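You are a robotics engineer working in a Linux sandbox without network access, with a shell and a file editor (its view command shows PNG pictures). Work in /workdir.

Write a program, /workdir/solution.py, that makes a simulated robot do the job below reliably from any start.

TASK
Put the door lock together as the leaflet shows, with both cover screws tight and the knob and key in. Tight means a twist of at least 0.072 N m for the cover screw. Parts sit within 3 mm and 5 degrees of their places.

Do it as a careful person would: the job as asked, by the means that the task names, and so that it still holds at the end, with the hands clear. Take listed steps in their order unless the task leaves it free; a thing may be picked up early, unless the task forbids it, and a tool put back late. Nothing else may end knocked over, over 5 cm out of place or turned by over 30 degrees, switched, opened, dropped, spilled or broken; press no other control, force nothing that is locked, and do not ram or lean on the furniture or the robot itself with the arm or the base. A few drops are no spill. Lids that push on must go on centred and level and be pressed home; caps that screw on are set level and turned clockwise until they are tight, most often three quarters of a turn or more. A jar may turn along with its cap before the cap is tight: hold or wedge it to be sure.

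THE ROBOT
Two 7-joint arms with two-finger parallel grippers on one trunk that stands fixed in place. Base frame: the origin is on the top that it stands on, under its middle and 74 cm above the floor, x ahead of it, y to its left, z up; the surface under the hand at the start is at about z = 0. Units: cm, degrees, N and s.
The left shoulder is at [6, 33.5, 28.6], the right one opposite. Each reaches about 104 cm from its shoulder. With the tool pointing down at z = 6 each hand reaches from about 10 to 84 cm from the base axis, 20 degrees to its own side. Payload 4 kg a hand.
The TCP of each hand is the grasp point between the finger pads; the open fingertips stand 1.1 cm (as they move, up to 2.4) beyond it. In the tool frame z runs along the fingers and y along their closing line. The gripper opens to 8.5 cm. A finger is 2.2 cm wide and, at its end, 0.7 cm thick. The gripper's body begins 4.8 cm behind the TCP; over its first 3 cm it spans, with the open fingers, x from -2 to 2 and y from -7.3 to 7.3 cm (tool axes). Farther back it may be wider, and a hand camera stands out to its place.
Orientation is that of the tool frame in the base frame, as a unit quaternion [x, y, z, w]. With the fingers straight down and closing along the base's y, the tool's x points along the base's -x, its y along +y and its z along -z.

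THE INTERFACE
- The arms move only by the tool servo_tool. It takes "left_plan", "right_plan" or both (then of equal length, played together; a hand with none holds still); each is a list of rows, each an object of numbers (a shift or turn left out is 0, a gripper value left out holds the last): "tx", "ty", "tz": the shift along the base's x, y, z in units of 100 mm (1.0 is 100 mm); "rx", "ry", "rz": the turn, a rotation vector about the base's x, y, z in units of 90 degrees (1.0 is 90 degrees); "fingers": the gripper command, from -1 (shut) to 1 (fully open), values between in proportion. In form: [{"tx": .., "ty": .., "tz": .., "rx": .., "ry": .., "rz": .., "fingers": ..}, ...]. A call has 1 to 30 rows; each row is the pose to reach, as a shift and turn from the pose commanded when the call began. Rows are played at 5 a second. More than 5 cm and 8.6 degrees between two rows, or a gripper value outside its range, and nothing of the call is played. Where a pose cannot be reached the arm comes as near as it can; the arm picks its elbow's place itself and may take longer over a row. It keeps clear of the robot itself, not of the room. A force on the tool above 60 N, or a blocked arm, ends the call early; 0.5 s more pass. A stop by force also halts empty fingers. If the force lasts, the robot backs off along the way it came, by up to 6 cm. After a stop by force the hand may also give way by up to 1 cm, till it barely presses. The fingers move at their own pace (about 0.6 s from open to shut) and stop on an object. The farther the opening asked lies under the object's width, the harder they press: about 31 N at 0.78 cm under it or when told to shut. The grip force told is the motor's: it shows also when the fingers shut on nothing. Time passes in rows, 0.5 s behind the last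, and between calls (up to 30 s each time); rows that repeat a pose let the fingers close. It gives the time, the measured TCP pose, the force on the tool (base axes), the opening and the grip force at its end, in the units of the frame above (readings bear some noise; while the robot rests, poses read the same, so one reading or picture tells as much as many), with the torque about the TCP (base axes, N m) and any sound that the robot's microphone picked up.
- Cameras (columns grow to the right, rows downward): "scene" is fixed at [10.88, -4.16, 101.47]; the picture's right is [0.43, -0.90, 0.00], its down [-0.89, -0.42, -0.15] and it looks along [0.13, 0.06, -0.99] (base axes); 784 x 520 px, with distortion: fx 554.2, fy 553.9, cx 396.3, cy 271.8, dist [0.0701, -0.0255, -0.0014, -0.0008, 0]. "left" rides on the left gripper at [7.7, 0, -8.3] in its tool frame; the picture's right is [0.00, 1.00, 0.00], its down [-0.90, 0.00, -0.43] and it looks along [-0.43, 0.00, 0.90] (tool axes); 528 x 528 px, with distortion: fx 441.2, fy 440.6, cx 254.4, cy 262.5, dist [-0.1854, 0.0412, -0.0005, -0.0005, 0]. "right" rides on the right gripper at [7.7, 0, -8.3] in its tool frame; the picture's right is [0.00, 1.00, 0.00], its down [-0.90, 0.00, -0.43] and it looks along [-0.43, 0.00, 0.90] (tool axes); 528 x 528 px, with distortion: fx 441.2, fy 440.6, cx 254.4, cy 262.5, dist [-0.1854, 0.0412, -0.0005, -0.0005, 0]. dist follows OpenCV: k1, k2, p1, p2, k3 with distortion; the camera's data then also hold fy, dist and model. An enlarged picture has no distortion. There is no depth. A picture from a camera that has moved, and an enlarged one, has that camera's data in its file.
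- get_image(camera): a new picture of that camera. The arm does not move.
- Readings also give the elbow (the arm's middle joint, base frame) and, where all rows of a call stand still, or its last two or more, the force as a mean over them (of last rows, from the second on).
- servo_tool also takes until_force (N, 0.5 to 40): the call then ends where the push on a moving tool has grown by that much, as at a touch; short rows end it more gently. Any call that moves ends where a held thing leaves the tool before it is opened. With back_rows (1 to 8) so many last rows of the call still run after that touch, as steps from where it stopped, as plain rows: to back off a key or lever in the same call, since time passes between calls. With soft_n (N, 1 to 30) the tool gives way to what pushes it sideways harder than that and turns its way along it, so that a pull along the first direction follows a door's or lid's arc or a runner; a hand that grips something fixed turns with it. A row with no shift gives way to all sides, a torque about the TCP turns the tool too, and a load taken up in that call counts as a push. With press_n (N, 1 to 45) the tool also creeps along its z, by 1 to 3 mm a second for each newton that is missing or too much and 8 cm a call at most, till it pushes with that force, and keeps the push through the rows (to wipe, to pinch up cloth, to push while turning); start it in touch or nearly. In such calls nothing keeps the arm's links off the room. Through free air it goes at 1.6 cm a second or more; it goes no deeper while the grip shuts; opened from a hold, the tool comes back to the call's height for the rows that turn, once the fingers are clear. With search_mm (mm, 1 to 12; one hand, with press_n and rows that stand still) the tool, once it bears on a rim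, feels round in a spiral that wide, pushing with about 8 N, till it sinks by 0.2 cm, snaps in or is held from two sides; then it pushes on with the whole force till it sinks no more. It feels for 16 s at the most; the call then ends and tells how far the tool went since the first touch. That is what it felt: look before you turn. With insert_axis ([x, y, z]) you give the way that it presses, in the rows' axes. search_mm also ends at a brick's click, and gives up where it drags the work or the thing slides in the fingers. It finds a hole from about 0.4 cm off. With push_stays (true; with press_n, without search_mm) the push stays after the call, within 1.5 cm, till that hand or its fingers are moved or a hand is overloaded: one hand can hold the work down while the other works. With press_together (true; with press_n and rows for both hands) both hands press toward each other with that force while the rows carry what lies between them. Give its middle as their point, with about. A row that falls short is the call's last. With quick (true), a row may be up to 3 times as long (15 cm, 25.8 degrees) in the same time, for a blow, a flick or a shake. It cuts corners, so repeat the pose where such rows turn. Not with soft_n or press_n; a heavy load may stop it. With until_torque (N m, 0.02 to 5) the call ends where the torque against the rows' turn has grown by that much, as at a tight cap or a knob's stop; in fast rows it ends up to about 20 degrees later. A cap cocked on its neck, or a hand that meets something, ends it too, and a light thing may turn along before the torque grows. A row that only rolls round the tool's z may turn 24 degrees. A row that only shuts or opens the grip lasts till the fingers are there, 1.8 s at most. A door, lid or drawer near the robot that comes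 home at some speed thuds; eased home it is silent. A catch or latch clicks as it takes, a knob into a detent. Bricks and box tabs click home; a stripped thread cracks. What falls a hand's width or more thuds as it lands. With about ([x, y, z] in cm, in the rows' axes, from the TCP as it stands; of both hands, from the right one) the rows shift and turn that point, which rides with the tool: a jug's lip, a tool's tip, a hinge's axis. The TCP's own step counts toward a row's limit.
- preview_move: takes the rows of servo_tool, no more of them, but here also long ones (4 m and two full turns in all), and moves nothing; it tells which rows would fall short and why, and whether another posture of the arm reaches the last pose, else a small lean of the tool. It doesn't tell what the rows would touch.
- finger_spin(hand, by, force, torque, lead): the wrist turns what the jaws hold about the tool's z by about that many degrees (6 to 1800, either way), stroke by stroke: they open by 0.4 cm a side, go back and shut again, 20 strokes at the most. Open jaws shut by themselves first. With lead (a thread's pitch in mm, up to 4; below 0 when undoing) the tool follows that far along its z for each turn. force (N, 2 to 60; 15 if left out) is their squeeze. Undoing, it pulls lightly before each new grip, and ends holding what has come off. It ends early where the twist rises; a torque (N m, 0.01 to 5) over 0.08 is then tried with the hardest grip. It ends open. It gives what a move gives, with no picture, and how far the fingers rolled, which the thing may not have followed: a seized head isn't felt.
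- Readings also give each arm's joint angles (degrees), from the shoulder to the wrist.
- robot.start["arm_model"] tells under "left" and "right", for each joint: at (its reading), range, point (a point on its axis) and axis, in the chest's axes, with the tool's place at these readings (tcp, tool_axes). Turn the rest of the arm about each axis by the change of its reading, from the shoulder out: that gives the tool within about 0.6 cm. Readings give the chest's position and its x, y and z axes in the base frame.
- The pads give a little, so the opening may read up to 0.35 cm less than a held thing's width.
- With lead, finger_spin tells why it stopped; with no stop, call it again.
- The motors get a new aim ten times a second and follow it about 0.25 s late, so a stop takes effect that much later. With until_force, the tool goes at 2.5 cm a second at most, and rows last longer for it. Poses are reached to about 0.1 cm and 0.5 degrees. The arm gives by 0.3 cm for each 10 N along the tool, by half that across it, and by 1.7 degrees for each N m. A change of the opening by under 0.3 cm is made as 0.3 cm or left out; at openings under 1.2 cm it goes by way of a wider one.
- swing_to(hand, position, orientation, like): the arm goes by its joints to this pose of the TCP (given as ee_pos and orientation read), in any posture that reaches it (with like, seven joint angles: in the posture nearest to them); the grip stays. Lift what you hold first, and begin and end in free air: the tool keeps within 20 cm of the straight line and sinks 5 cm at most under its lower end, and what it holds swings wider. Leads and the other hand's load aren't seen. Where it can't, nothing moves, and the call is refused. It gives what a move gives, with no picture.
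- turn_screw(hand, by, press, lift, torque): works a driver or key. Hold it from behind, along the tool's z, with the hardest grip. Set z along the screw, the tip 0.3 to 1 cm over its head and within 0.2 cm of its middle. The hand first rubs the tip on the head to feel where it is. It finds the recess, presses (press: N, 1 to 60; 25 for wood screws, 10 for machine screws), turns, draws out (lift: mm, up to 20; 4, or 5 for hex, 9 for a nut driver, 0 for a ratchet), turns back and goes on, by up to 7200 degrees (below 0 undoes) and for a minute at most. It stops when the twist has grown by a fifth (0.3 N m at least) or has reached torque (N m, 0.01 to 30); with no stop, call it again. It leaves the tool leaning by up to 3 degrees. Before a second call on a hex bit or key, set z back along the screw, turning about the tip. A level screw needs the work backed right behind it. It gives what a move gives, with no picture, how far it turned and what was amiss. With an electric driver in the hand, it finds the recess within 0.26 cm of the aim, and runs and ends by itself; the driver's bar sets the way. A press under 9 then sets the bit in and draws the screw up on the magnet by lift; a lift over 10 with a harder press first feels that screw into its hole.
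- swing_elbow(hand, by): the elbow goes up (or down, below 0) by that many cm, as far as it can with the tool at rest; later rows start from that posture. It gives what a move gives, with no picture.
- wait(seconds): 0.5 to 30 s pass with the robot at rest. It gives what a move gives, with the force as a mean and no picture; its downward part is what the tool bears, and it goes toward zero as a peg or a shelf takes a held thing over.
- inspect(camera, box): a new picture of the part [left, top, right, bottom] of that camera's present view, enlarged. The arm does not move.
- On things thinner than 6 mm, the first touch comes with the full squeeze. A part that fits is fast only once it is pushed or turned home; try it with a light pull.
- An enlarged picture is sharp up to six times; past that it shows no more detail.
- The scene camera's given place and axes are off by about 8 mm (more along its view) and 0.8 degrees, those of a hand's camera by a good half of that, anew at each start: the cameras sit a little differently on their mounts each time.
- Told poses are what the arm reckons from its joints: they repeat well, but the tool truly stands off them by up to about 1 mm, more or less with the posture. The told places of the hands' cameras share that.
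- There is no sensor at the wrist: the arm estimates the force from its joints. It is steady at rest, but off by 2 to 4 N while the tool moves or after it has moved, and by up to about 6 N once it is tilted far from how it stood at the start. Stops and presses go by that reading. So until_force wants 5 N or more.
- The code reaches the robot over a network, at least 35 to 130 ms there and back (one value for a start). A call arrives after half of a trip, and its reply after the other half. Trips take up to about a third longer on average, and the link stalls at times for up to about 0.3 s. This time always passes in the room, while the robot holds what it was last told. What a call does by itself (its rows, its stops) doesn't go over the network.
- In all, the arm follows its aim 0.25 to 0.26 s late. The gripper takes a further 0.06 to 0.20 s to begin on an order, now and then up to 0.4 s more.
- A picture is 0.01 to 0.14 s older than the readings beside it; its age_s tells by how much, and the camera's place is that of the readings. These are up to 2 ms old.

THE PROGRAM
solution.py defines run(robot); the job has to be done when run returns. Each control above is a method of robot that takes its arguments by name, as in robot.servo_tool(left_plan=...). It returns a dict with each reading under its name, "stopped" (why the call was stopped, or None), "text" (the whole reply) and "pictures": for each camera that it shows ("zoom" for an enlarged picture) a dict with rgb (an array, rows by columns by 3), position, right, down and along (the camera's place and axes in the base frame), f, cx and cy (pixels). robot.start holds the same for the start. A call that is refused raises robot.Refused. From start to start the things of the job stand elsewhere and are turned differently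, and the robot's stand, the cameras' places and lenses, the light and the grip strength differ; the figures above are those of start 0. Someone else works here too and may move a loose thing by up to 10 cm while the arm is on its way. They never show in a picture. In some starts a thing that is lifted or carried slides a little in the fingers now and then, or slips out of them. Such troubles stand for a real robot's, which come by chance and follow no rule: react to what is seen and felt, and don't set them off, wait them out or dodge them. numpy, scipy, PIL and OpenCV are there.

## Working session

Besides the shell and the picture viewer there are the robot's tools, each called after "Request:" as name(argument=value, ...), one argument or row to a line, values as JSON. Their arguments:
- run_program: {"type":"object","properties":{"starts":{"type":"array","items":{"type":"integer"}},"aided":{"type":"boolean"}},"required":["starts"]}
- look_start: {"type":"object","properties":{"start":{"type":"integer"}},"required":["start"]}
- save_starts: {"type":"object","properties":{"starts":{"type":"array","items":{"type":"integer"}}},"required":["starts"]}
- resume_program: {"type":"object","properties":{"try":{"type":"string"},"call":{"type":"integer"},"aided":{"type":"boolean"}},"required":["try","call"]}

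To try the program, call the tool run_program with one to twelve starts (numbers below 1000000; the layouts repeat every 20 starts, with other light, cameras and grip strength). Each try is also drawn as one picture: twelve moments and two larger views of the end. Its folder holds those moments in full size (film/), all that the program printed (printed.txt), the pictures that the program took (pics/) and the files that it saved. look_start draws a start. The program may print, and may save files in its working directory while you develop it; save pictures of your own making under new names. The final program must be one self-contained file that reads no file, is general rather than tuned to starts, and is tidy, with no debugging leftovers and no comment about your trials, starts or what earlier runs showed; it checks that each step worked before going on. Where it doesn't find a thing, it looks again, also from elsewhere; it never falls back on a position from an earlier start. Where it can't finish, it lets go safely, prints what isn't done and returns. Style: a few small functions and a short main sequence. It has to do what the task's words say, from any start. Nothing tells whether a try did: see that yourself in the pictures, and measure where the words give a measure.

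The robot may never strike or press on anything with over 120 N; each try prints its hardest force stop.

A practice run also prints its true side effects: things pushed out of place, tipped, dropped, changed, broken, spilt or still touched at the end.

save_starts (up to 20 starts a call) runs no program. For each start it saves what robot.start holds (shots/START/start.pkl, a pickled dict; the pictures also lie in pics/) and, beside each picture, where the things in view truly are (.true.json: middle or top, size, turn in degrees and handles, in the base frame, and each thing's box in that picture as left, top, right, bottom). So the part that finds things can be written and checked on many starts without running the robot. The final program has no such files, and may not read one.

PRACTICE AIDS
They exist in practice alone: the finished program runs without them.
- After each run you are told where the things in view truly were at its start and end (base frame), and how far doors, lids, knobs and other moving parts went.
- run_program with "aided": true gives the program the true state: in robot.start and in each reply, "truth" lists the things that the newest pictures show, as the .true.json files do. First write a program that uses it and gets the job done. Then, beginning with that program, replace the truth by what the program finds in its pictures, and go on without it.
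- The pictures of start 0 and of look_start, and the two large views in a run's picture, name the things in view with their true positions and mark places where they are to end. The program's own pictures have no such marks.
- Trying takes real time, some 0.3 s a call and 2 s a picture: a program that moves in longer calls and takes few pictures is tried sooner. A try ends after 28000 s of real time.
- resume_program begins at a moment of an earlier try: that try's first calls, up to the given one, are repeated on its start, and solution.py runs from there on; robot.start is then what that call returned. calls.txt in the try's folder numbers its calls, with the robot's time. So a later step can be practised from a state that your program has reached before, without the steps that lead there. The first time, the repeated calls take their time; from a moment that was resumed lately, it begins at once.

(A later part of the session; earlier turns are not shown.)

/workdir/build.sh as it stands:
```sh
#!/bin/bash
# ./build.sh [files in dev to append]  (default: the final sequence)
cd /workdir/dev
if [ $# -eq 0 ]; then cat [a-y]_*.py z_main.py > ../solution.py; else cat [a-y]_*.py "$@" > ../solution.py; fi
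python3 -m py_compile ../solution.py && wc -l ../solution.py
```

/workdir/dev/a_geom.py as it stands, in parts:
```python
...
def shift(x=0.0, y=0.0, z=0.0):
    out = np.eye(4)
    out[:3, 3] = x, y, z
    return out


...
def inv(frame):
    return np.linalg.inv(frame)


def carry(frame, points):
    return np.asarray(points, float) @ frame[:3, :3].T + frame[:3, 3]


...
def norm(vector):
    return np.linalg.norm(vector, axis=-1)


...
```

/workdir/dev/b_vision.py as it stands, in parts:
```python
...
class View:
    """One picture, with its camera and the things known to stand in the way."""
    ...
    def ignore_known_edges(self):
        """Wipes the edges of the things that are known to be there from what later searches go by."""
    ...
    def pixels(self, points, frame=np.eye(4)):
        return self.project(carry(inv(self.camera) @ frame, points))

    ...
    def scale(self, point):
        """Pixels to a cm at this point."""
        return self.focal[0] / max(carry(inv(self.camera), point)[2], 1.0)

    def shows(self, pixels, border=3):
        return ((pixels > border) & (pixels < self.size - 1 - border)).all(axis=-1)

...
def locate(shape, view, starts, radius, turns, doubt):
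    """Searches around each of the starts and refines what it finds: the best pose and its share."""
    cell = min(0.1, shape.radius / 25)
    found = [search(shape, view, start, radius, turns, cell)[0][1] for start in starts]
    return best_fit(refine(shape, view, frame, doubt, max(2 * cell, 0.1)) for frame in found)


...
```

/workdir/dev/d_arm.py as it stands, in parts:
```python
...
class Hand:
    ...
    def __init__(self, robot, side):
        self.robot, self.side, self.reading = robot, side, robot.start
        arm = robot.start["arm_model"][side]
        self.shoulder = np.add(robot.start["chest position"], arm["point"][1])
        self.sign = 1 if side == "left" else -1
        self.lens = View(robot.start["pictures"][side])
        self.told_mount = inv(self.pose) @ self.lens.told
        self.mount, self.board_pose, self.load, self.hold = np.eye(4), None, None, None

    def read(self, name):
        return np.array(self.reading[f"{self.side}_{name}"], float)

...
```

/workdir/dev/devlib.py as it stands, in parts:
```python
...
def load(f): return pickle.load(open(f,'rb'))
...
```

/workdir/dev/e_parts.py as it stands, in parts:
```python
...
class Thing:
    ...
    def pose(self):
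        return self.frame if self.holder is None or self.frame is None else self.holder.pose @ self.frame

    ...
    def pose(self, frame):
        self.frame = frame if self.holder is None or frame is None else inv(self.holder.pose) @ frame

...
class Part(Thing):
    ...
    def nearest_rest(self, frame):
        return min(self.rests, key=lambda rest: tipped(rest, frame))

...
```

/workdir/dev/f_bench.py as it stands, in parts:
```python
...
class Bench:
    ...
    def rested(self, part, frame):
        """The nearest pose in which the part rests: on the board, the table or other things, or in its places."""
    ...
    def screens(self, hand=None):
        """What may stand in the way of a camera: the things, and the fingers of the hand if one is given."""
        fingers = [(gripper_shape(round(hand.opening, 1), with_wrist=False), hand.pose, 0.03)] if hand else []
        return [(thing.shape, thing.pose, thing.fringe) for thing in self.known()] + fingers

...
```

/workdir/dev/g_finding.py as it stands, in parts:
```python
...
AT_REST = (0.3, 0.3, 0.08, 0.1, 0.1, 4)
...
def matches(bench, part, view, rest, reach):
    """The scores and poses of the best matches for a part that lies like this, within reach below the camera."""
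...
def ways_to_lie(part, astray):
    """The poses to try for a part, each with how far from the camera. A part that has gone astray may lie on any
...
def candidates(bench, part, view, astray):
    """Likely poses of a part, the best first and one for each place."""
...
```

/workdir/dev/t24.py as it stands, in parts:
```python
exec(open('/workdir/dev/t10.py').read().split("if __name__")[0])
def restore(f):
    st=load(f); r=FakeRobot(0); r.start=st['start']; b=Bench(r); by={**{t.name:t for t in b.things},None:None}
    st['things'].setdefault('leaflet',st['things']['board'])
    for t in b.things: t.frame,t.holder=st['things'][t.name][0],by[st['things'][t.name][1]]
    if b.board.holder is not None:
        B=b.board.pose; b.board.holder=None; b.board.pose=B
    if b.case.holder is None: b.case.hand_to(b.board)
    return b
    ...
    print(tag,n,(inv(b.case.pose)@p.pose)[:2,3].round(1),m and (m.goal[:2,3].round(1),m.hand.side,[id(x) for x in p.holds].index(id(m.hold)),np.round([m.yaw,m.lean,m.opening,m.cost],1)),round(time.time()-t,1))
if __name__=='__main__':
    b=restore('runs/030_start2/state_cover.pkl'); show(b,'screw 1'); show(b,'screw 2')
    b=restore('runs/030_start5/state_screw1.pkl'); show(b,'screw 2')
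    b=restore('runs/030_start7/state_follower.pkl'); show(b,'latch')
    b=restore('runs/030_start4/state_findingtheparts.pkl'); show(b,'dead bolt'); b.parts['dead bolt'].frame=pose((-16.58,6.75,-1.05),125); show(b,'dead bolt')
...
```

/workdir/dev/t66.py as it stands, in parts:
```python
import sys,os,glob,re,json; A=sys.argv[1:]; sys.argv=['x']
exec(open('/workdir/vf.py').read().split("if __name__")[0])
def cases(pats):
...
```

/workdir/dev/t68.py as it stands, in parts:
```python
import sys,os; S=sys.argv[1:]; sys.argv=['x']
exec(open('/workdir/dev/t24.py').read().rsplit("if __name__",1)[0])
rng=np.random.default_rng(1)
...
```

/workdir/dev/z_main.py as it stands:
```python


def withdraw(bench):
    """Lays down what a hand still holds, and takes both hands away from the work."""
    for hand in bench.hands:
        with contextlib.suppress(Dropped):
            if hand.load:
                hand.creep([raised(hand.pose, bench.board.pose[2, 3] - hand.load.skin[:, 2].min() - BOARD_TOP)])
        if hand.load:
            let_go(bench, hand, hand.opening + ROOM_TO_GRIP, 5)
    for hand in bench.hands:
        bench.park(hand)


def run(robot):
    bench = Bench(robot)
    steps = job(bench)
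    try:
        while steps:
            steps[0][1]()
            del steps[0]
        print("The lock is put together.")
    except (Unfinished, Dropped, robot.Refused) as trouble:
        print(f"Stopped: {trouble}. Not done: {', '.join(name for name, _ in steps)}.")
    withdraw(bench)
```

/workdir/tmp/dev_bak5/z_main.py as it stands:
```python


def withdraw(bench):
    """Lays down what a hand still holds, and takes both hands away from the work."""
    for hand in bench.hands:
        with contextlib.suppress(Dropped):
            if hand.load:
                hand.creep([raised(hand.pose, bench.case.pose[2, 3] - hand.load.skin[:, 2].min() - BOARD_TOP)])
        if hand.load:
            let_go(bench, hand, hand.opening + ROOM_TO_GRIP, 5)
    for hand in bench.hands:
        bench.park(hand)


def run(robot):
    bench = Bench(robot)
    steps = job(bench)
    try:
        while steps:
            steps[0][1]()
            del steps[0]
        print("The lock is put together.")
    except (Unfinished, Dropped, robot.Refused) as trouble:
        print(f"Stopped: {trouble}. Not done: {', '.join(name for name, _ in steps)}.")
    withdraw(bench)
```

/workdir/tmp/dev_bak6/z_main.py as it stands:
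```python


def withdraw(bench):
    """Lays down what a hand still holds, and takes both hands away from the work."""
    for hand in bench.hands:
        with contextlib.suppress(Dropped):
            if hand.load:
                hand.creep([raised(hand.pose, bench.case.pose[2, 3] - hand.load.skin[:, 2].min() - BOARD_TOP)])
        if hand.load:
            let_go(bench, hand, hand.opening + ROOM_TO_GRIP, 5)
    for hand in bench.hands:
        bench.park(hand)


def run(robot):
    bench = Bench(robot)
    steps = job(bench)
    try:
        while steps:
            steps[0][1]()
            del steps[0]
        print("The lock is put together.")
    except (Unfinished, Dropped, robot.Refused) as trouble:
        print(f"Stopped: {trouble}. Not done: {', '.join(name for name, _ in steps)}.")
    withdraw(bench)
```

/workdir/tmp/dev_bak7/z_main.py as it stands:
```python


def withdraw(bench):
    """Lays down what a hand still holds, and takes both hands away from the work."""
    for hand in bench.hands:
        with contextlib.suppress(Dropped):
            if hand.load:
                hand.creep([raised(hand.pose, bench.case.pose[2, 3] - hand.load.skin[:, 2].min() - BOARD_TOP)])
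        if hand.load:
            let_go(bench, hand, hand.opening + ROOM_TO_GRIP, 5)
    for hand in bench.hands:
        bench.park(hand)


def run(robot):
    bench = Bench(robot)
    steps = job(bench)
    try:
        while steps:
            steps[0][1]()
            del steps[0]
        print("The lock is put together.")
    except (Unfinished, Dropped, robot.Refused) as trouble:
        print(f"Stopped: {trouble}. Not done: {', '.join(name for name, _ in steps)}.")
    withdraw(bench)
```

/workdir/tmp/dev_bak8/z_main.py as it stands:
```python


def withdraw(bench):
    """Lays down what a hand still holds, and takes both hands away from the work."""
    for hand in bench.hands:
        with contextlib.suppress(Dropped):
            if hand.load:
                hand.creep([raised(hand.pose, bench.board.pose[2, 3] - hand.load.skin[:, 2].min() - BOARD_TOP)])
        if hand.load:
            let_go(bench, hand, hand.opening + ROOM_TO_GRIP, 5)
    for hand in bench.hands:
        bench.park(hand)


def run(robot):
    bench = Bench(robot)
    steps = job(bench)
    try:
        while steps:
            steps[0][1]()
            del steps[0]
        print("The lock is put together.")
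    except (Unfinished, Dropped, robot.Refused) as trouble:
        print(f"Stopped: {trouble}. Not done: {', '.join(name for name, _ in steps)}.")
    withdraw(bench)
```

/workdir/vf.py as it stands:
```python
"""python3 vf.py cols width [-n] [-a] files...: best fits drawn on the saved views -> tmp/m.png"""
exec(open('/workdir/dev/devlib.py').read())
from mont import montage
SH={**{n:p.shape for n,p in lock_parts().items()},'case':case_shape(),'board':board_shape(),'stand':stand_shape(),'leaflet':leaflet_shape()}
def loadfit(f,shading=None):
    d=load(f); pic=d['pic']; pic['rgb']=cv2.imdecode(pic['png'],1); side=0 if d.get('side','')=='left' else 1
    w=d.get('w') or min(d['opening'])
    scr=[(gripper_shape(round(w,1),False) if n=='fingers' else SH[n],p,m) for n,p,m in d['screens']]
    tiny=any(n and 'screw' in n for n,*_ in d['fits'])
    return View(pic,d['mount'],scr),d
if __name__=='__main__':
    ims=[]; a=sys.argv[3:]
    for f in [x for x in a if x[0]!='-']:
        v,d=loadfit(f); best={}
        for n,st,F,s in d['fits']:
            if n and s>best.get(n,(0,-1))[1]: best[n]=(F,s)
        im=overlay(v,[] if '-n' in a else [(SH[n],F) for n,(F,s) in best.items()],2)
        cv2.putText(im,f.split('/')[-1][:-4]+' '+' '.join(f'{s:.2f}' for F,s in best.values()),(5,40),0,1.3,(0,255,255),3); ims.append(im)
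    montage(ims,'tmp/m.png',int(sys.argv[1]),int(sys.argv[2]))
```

View /workdir/tmp/m.png

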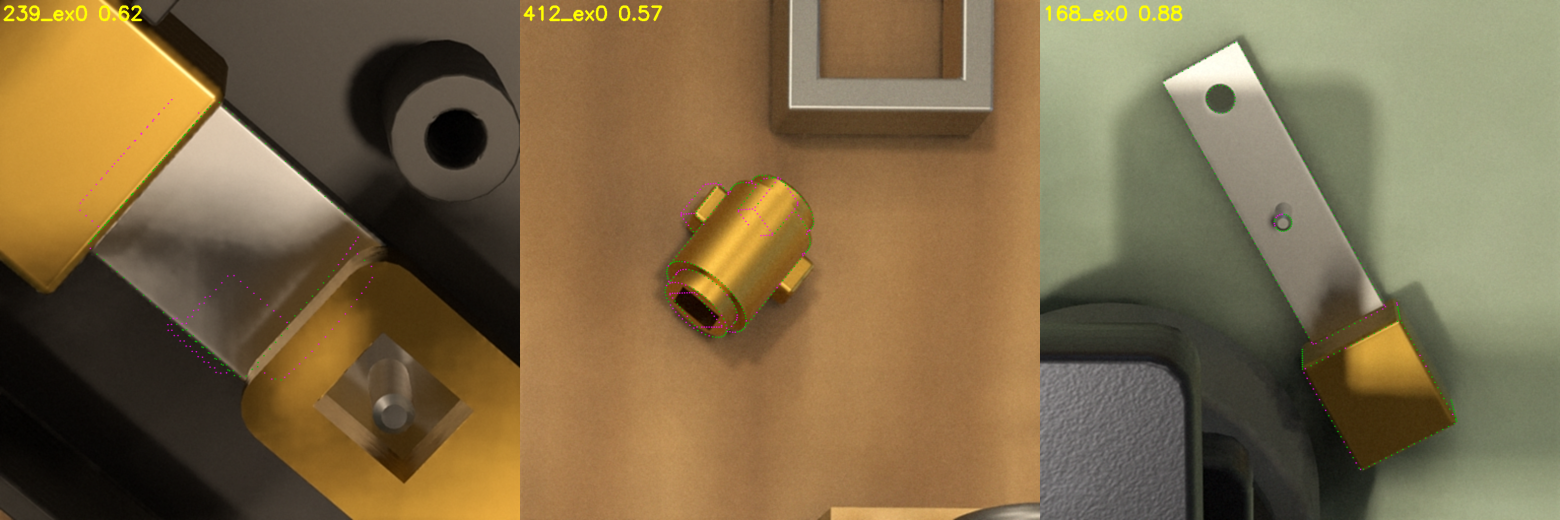

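View /workdir/runs/052_start62/film.png

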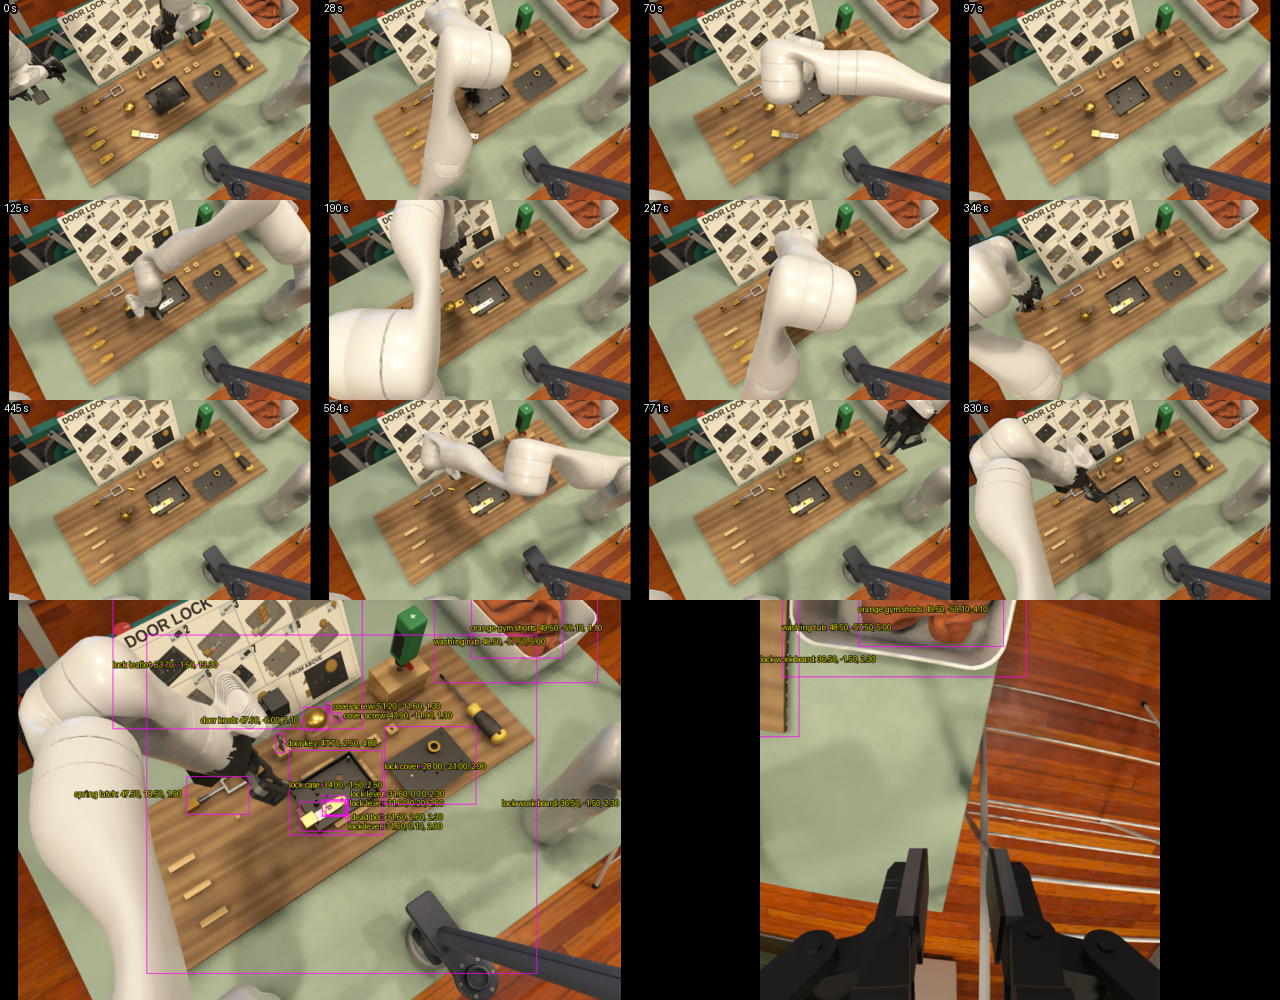

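```bash
cd /workdir && ./build.sh && cat > dev/t69.py <<'E'
import sys,os,glob,json; A=sys.argv[1:]; sys.argv=['x']
exec(open('/workdir/dev/t24.py').read().rsplit("if __name__",1)[0])
exec(open('/workdir/vf.py').read().split("if __name__")[0].replace("exec(open('/workdir/dev/devlib.py').read())",""))
R='runs/052_start62'; b=restore(R+'/state_lever3.pkl'); st=load(R+'/state_lever3.pkl'); p=b.parts['follower']; p.frame=None
b.parts['knob'].frame=b.parts['knob'].home
MINE={t.name:t.shape for t in b.things}; SHP={id(s):n for n,s in SH.items()}
def close(n):
    v,d=loadfit(f'{R}/fits/{n}_ex0.pkl'); b.look=lambda *a:v
    v.screens=[(MINE.get(SHP.get(id(s)),s),q,m) for s,q,m in v.screens]; return v,d
def lookouts(first):
    for f in sorted(glob.glob(R+'/pics/*.json'),key=lambda f:int(f.split('/')[-1].split('_')[0])):
        side=f.split('_')[-1][:-5]; n=int(f.split('/')[-1].split('_')[0]); j=json.load(open(f))
        if side not in ('left','right') or n<first or j['position'][2]<35: continue
        j['rgb']=cv2.imread(f[:-4]+'png')[...,::-1].copy(); mount,b.board.pose=st['mounts'][side=='right']
        v=View(j,mount,b.screens()); yield n,v
if __name__=='__main__':
    v,d=close(412); G=max(d['fits'],key=lambda f:f[3])[2]; M=carry(G,p.shape.middle); print(M)
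    for flip in (0,180):
        N=pose(M,flip)@shift(*-M)@G
        for rest in p.rests[1:]:
            F=N@inv(p.nearest_rest(N))@rest; F=b.rested(p,F)
            f,s=locate(p.shape,v,[F],0.4,range(-9,10,3),AT_REST); print(flip,round(s,2),end='; ')
    print()
    for n,v in lookouts(360):
        if not v.shows(v.pixels(M)): continue
        v.ignore_known_edges()
        C=[(s,F) for rest,reach in ways_to_lie(p,True) for s,F in matches(b,p,v,rest,reach)]; C.sort(key=lambda c:-c[0])
        r=[(i,round(float(s),2)) for i,(s,F) in enumerate(C) if norm(carry(F,p.shape.middle)-M)<2.5][:1]
        K=[i for i,F in enumerate(itertools.islice(candidates(b,p,v,True),40)) if norm(carry(F,p.shape.middle)-M)<1.5][:1]
        print(n,v.pixels(M).round(),round(v.scale(M),1),len(C),'top %.2f 8th %.2f'%(C[0][0],C[7][0]),r,K)
E
python3 dev/t69.py
```

```text
1956 ../solution.py
[44.93328281  9.12876499  1.95698026]
0 0.5; 0 0.66; 0 0.5; 180 0.33; 180 0.46; 180 0.47; 
381 [178. 315.] 10.7 124 top 0.52 8th 0.49 [(99, 0.24)] [39]
392 [ 85. 264.] 10.7 130 top 0.49 8th 0.35 [] []
408 [418. 159.] 10.7 116 top 0.40 8th 0.37 [(70, 0.25)] [32]
419 [369. 152.] 10.8 115 top 0.40 8th 0.37 [(81, 0.25)] [32]
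435 [133.  28.] 10.7 121 top 0.36 8th 0.34 [(32, 0.31)] [18]
450 [376.  88.] 10.8 116 top 0.39 8th 0.36 [(64, 0.27)] [23]
489 [244. 150.] 10.7 134 top 0.45 8th 0.37 [(99, 0.22)] []
500 [ 40. 153.] 10.7 131 top 0.37 8th 0.35 [(66, 0.25)] [26]
562 [127. 276.] 10.7 122 top 0.52 8th 0.37 [] []
```

```bash
cd /workdir; ls; ls dev; wc -l dev/[a-z]_*.py; cat build.sh; ls runs | tail -20
```

```text
__pycache__
build.sh
call.txt
dev
drops.txt
last.txt
mont.py
part.txt
pics
pk.py
rect.py
resume.txt
runs
seed.txt
shots
sm.py
solution.py
start0
tmp
vf.py
a_geom.py
b_vision.py
c_shapes.py
cal1.py
cal2.py
d_arm.py
debug.py
devlib.py
dimfit.py
dims.py
e_parts.py
ed.py
exp1.py
exp10.py
exp11.py
exp12.py
exp13.py
exp14.py
exp15.py
exp16.py
exp17.py
exp2.py
exp3.py
exp4.py
exp5.py
exp6.py
exp7.py
exp8.py
exp9.py
f_bench.py
fb.py
fit1.py
fit2.py
fit3.py
fit4.py
g_finding.py
h_handling.py
i_moves.py
j_steps.py
k1.py
lib0.py
ov1.py
t1.py
t10.py
t11.py
t12.py
t13.py
t14.py
t15.py
t16.py
t17.py
t18.py
t19.py
t2.py
t20.py
t21.py
t22.py
t23.py
t24.py
t25.py
t26.py
t27.py
t28.py
t29.py
t3.py
t30.py
t31.py
t32.py
t33.py
t34.py
t35.py
t36.py
t37.py
t38.py
t39.py
t4.py
t40.py
t41.py
t42.py
t43.py
t44.py
t45.py
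t46.py
t47.py
t48.py
t49.py
t5.py
t50.py
t51.py
t52.py
t53.py
t54.py
t55.py
t56.py
t57.py
t58.py
t59.py
t6.py
t60.py
t61.py
t62.py
t63.py
t64.py
t65.py
t66.py
t67.py
t68.py
t69.py
t7.py
t8.py
t9.py
z_main.py
  205 dev/a_geom.py
  249 dev/b_vision.py
  191 dev/c_shapes.py
  191 dev/d_arm.py
  175 dev/e_parts.py
  121 dev/f_bench.py
  264 dev/g_finding.py
  150 dev/h_handling.py
  201 dev/i_moves.py
  184 dev/j_steps.py
   25 dev/z_main.py
 1956 total
#!/bin/bash
# ./build.sh [files in dev to append]  (default: the final sequence)
cd /workdir/dev
if [ $# -eq 0 ]; then cat [a-y]_*.py z_main.py > ../solution.py; else cat [a-y]_*.py "$@" > ../solution.py; fi
python3 -m py_compile ../solution.py && wc -l ../solution.py
048_start47
048_start48
049_start45
050_start66
050_start69
050_start70
050_start71
050_start72
050_start73
050_start74
050_start75
051_start75
052_start61
052_start62
052_start64
052_start65
052_start76
052_start77
052_start78
052_start79
```

```bash
cd /workdir; cat dev/e_parts.py dev/f_bench.py
```

```text
# ---------------------------------------------------------------- the things on the table

class Thing:
    """Something on the table. Its pose, where known, is kept relative to its holder: the board, the case or a hand."""

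    def __init__(self, name, shape):
        self.name, self.shape = name, shape
        self.holder, self.frame = None, None
        self.fringe = -0.08

    @property
    def pose(self):
        return self.frame if self.holder is None or self.frame is None else self.holder.pose @ self.frame

    @pose.setter
    def pose(self, frame):
        self.frame = frame if self.holder is None or frame is None else inv(self.holder.pose) @ frame

    def hand_to(self, holder):
        frame, self.holder = self.pose, holder
        self.pose = frame

    @property
    def middle(self):
        return carry(self.pose, self.shape.middle)

    @property
    def skin(self):
        return carry(self.pose, self.shape.skin)


def on_its_side(frame):
    return tilt_of(frame) > 50


@dataclasses.dataclass
class Hold:
    """A way to grip a part. The pads go to the pinch point, where it is width wide, with their tips depth below it;
    inset moves that point across the pads. The yaws count from the part's x axis, and the hand tilts with the part;
    or they count from another axis, which has to lie level, and the hand stays plumb. roll is how far the part lies
    turned over about its x axis. For a low hold the fingertips feel for the ground. A rough hold serves only to move
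    the part to a better place."""
    pinch: tuple
    width: float
    depth: float
    yaws: tuple = (90, 270)
    leans: tuple = (0, 10, -10, 20, -20, 30, -30)
    axis: int = 0
    roll: float = 0.0
    least_tilt: float = 0.0
    inset: float = 0.0
    low: bool = False
    rough: int = 0

    def suits(self, frame):
        lies_right = (not on_its_side(frame @ pose(roll=-self.roll)), abs(frame[2, 1]) < 0.2, on_its_side(frame))
        return lies_right[self.axis] and tilt_of(frame) >= self.least_tilt

    def fits(self, opening):
        less, more = (1.9, 1.0) if self.rough else (0.6, 0.3)
        return max(0.12, self.width - less) < opening < self.width + more

    def headings(self, frame):
        return heading(frame[:, self.axis]) + np.array(self.yaws)

    def tool(self, frame, yaw, lean):
        """The tool's pose on the part lying at frame, at the possible yaw nearest to the given one."""
        yaw = min(self.headings(frame), key=lambda other: abs(wrap(other - yaw)))
        base = (pose(carry(frame, self.pinch), yaw) if self.axis
                else frame @ pose(self.pinch, roll=-self.roll) @ pose(yaw=yaw - heading(frame[:, 0])))
        sin, cos = np.sin(np.radians(abs(lean))), np.cos(np.radians(lean))
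        from_corner = min(1.1, self.depth / (sin + cos if self.low and lean else max(2.5 * sin, 0.01))) + self.inset
        from_tip = (self.depth - from_corner * sin) / cos
        return (base @ pose(pitch=lean) @ DOWN
                @ shift(np.copysign(1, lean) * (1.1 - from_corner), 0, from_tip - fingertip(self.width)))


class Part(Thing):
    """A thing to be handled. It looks the same after a turn by period. seat is its place in the case and home its
    holder on the board; rests are the ways it may lie on the board, the usual one first. It is let go
    drop above its seat, comes there through the offsets in way_in, and may be off by play (level, in height)."""

    def __init__(self, name, shape, seat, holds, period=360, home=None, rests=(np.eye(4),), drop=0.0, way_in=(),
                 play=(0.25, 0.3)):
        super().__init__(name, shape)
        self.seat, self.holds, self.period, self.home, self.rests = seat, holds, period, home, list(rests)
        self.drop, self.way_in, self.play = drop, way_in, play
        self.tiny, self.flat = shape.radius < 1.3, np.ptp(shape.skin[:, 2]) < shape.radius
        self.hides_lock = self.flat and shape.radius > 8
        self.fringe = self.fringe if self.flat else 0.35
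        self.missed = []

    def goals(self):
        """The poses (case frame) in which it may be let go over its seat."""
        return [self.seat @ pose((0, 0, self.drop), turn) for turn in range(0, 360, self.period)]

    def holds_up_to(self, roughest):
        return [hold for hold in self.holds if hold.rough <= roughest]

    def nearest_rest(self, frame):
        return min(self.rests, key=lambda rest: tipped(rest, frame))

    def turn_between(self, frame, other):
        """About the angle between two poses of it, but for a turn that does not show."""
        return np.degrees(norm((frame - other)[:3, 0 if self.period == 360 else 2:3].T).max())

    def has_left(self, frame):
        """Whether it lies so far from this pose that a grip planned there may not suit it."""
        return norm(carry(self.pose - frame, self.shape.middle)) > 1.2 or self.turn_between(self.pose, frame) > 20

    def turns(self, frame, cell, span=360):
        """Level turns, close enough together for a search in cells of this size."""
        span = min(span, 360 if on_its_side(frame) else self.period)
        radius = norm(((self.shape.skin - self.shape.middle) @ frame[:3, :3].T)[:, :2]).max()
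        return np.linspace(-span / 2, span / 2, 1 + 2 * int(np.ceil(np.radians(span) * radius / (4 * cell))))


def lock_parts():
    """The parts in the leaflet's order, and the driver."""
    all_round, along = range(0, 360, 20), (0, 180)
    corner_on = [turn + off for turn in range(45, 360, 90) for off in (0, -20, 20)]
    on_side = functools.partial(Hold, yaws=along, axis=2)
    lengthwise = functools.partial(on_side, (0, 0, 1.1), 2.2, 0.33, leans=(0, 12, -12, 24, -24, 33, -33), low=True)
    by_the_ends = [Hold((0, 1.65, 0.15), 5.1, depth, leans=[0], axis=1, least_tilt=tilt, inset=off, rough=True)
                   for depth, tilt in ((0.45, 0), (0.05, 15), (-0.1, 15), (-0.25, 45)) for off in (0, -0.6, 0.6)]
    parts = [Part("dead bolt", bolt_shape(), shift(*PIVOT, FLOOR),
                  [Hold((0, 8.95, 1.24), 2.58, 0.44),
                   *(Hold((0, y, 0.15), 1.98, 0.14, leans=[0], low=True, rough=True) for y in (4.9, 0.8)),
                   *(Hold((0, y, 0.84), 2.58, depth, along, axis=1, least_tilt=60, rough=True)
                     for y, depth in ((6.8, 0.6), (8.95, 0))),
                   Hold((0, 8.95, 0.44), 2.58, 0.44, roll=180, rough=True),
                   Hold((0, 7.4, 1.9), 2.58, 0.6, roll=-90, rough=True)],
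                  rests=[np.eye(4), pose((0, 0, 1.68), pitch=180), pose((0, 0, 1.29), pitch=90),
                         pose((0, 0, 1.29), pitch=-90), pose((0, 0, 9.2), roll=-90)])]
    parts += [Part(f"lever {n}", lever_shape(), shift(*PIVOT, FLOOR + 0.17 + 0.3 * n),
                   [Hold((0, 2.3, 0.15), 2.2, 0.42), Hold((0, 2.3, 0.15), 2.2, 0.14, leans=[0], low=True),
                    Hold((0, 1.65, 0.15), 5.1, 0.14, along, leans=[0], low=True, rough=True), *by_the_ends,
                    *(Hold((0, y, 0.15), 2.2, 0.14, leans=[0], low=True, rough=2) for y in (0.8, 4))],
                   home=shift(x, 31.05, 0.8), drop=0.4) for n, x in enumerate((4.4, -1.8, -8), 1)]
    parts += [Part("follower", follower_shape(), shift(*HUB, 0.05),
                   [Hold((0, 0, 1.7), 1.8, 0.5, all_round), on_side((0, 0, 1.65), 1.8, 0.6, rough=True)],
                   rests=[np.eye(4), *(pose((0, 0, 0.93), pitch=90) @ pose(yaw=roll) for roll in (-26, 90, 206))]),
              Part("latch", latch_shape(), shift(HUB[0], -1.96, FLOOR),
                   [Hold((0, 3.65, 0.62), 0.68, 0.35), Hold((0, 0.8, 0.7), 3.72, 0.35, rough=True),
                    Hold((0, 8.8, 1.2), 1.7, 0.6, rough=True)],
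                   way_in=[(0.15, -0.8, 1.5), (0.05, -0.1, 1.5), (0, 0, 1.4)]),
              Part("cover", cover_shape(), shift(z=RIM),
                   [Hold((*HUB, 0.85), 2.58, 0.45, (heading(HUB) + 90, heading(HUB) + 270))],
                   home=shift(-6, -19.5, 1.2))]
    parts += [Part(f"screw {n}", screw_shape(), shift(*hole, 1.2),
                   [on_side((0, 0, 2.06), 0.9, 0.44, low=True),
                    on_side((0, 0, 1.96), 1.2, 0.43, yaws=(25, 155, 205, 335), low=True, rough=True),
                    lengthwise(yaws=(70, 90, 110, 250, 270, 290), rough=True),
                    lengthwise(yaws=(40, 55, 125, 140, 220, 235, 305, 320), rough=2),
                    on_side((0, 0, 0.5), 0.5, 0.25, yaws=(0, 25, 155, 180, 205, 335), leans=(0, 20, -20, 33, -33),
                            low=True, rough=3),
                    *(lengthwise(yaws=all_round, leans=leans, inset=inset, rough=3 + round(inset * 2))
                      for leans, inset in (([0], 0.7), ([10, -10], 1.3), ([22, -22], 0.7), ([20, -20], 1.15)))],
                   period=20, rests=[pose((0, 0, 0.21), pitch=82.7)], drop=0.85, play=(0.5, 0.9))
              for n, hole in enumerate(SCREW_HOLES, 1)]
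    parts += [Part("knob", knob_shape(), shift(*HUB, 0.45),
                   [Hold((0, 0, 6), 4.8, 1.4, corner_on, leans=(-10, -20, -30, 0)),
                    on_side((0, 0, 6), 4.8, 1.3)], period=90,
                   home=shift(13.5, -4.5, 0.3),
                   rests=[np.eye(4), *(pose((0, 0, 0.47), pitch=72) @ pose(yaw=roll) for roll in range(0, 90, 15))]),
              Part("key", key_shape(), shift(*KEYHOLE, 0.05),
                   [Hold((0, 0, 6.05), 0.42, 1.0, along), on_side((0, 0, 6.05), 2.52, 0.2, low=True)],
                   home=shift(13.7, 4, 0.2), rests=[pose((0, 0, 0.6), roll=side * 94) for side in (1, -1)]),
              Part("driver", driver_shape(), DRIVER_HOME,
                   [Hold((0, 0, 20.2), 4.2, 1.7, [180], leans=[0]), on_side((0, 0, 18), 4.2, 1.2),
                    *(on_side((0, 0, z), 4.2, 0.8, rough=True) for z in (15, 19))], home=DRIVER_HOME,
                   rests=[np.eye(4), *(pose((0, 0, 2.1), pitch=90) @ pose(yaw=roll) for roll in (0, 90, 270))])]
    return {part.name: part for part in parts}


# ---------------------------------------------------------------- the workbench

FAR_ENOUGH = 2.0


class Unfinished(Exception):
    """A step of the job could not be done."""


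class Bench:
    """The two hands and what is known of the things on the table."""

    def __init__(self, robot):
        self.hands = [Hand(robot, "left"), Hand(robot, "right")]
        self.parts = lock_parts()
        self.case, self.board = Thing("case", case_shape()), Thing("board", board_shape())
        self.leaflet, stand = Thing("leaflet", leaflet_shape()), Thing("stand", stand_shape())
        stand.pose = np.eye(4)
        self.things = [self.case, self.board, self.leaflet, stand, *self.parts.values()]
        self.landmark = self.case

    def lay_out(self, case_pose):
        """Notes where the case lies, and with it the board and the holders on it."""
        self.board.pose = case_pose
        for thing in (self.case, self.leaflet):
            thing.holder, thing.frame = self.board, np.eye(4)
        for part in self.parts.values():
            part.holder, part.frame = self.board, part.home

    def places_of(self, part):
        """The poses of the part in its seat and in its holder, if it has one."""
        return [thing.pose @ place for thing, place in ((self.case, part.seat), (self.board, part.home))
                if place is not None]

    def known(self):
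        return [thing for thing in self.things if thing.frame is not None]

    def clearance(self, shape, frame, ignore=()):
        """How near a shape at this pose comes to the things."""
        gap, middle = FAR_ENOUGH, carry(frame, shape.middle)
        for thing in self.known():
            if thing not in ignore and norm(thing.middle - middle) < thing.shape.radius + shape.radius + gap:
                between = inv(thing.pose) @ frame
                gap = min(thing.shape.distance(carry(between, shape.skin), gap),
                          shape.distance(carry(inv(between), thing.shape.skin), gap))
        return gap

    def settle(self, part, frame, below=None, way=(0, 0, 1), size=0.7):
        """How far the part has to go from this pose along the way for its core, of this size, to lie on top of the
        things below it."""
        middle, low, high = carry(frame, part.shape.middle), -4.0, 4.0
        core = middle + (carry(frame, part.shape.skin) - middle) * (size, size, 1)
        below = below or [self.case, self.board, *(other for other in self.parts.values() if other.flat)]
        screens = [(thing.shape, thing.pose, -0.01) for thing in below if thing.frame is not None]
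        while high - low > 0.03:
            height = (low + high) / 2
            free = in_sight(core + height * np.array(way), middle + (0, 0, 500), screens, part.shape)
            low, high = (low, height) if len(free) == len(core) else (height, high)
        return high

    def rested(self, part, frame):
        """The nearest pose in which the part rests: on the board, the table or other things, or in its places."""
        def nearby(place):
            turned = pose(yaw=yaw_and_lean(frame @ inv(place) @ DOWN)[0]) @ place
            return shift(*carry(frame - turned, part.shape.middle)[:2]) @ turned

        poses = [nearby(place) for place in self.places_of(part) if norm((place - frame)[:2, 3]) < 1.5]
        for lying in (nearby(self.board.pose @ rest) for rest in part.rests):
            poses += [raised(lying, height) for height in (0, -BOARD_TOP, self.settle(part, lying, size=0.3))]
        return min(poses, key=lambda other: norm(carry(other - frame, part.shape.skin)).max())

    def route(self, hand, end):
        """The poses up, across and down to the end, no higher than what stands in the way asks for."""
        start, load = hand.pose, hand.load
        movers = [(gripper_shape(round(hand.opening, 1)), np.eye(4))] + ([(load.shape, load.frame)] if load else [])
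        for height in np.arange(min(start[2, 3], end[2, 3]), 50, 1.0):
            up, over = (raised(tool, max(0, height - tool[2, 3])) for tool in (start, end))
            across = [up] + hand.way(up, over)
            if all(self.clearance(shape, tool @ frame, [load]) > 1.2 for tool in across for shape, frame in movers):
                break
        return hand.way(start, up) + across + [over] + hand.way(over, end)

    def travel(self, hand, target, opening=None):
        """Takes a hand to the target and tells whether it got there. Where the arm cannot follow the direct way, or
        has far to go with an empty hand, it goes by its joints, high up."""
        if max(hand.strains([target])) > 1.4:
            return False
        far = not hand.load and np.abs(hand.read("joint angles") - hand.posture(target)).max() > 40
        if far or not hand.can_follow(route := self.route(hand, target)):
            hand.swing_above(target)
            if not hand.can_follow(route := self.route(hand, target)):
                return False
        return hand.play(route, opening)

    def bring(self, hand, target):
        """Takes a hand with its load to the target."""
        if not (self.travel(hand, target) or self.travel(hand, target)):
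            raise Unfinished(f"the arm cannot bring the {hand.load.name} to its place")

    def park(self, hand):
        """Takes a hand to its own side of the table."""
        rest = pose((26, 64 * hand.sign, HIGH), 170 * hand.sign) @ DOWN
        if not hand.is_at(rest):
            self.travel(hand, rest)

    def work_with(self, hand):
        """Parks the other hand. Each arm reckons the places on the table a little differently."""
        self.park(self.hands[hand is self.hands[0]])
        if hand.board_pose is not None:
            self.board.pose, self.case.frame = hand.board_pose, raised(self.case.frame, -self.case.frame[2, 3])

    def screens(self, hand=None):
        """What may stand in the way of a camera: the things, and the fingers of the hand if one is given."""
        fingers = [(gripper_shape(round(hand.opening, 1), with_wrist=False), hand.pose, 0.03)] if hand else []
        return [(thing.shape, thing.pose, thing.fringe) for thing in self.known()] + fingers

    def look(self, hand, points=None, margin=0.5):
        """A view from the hand, enlarged around the points if there are any."""
        return View(hand.picture(points, margin), hand.mount, self.screens(hand))
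```

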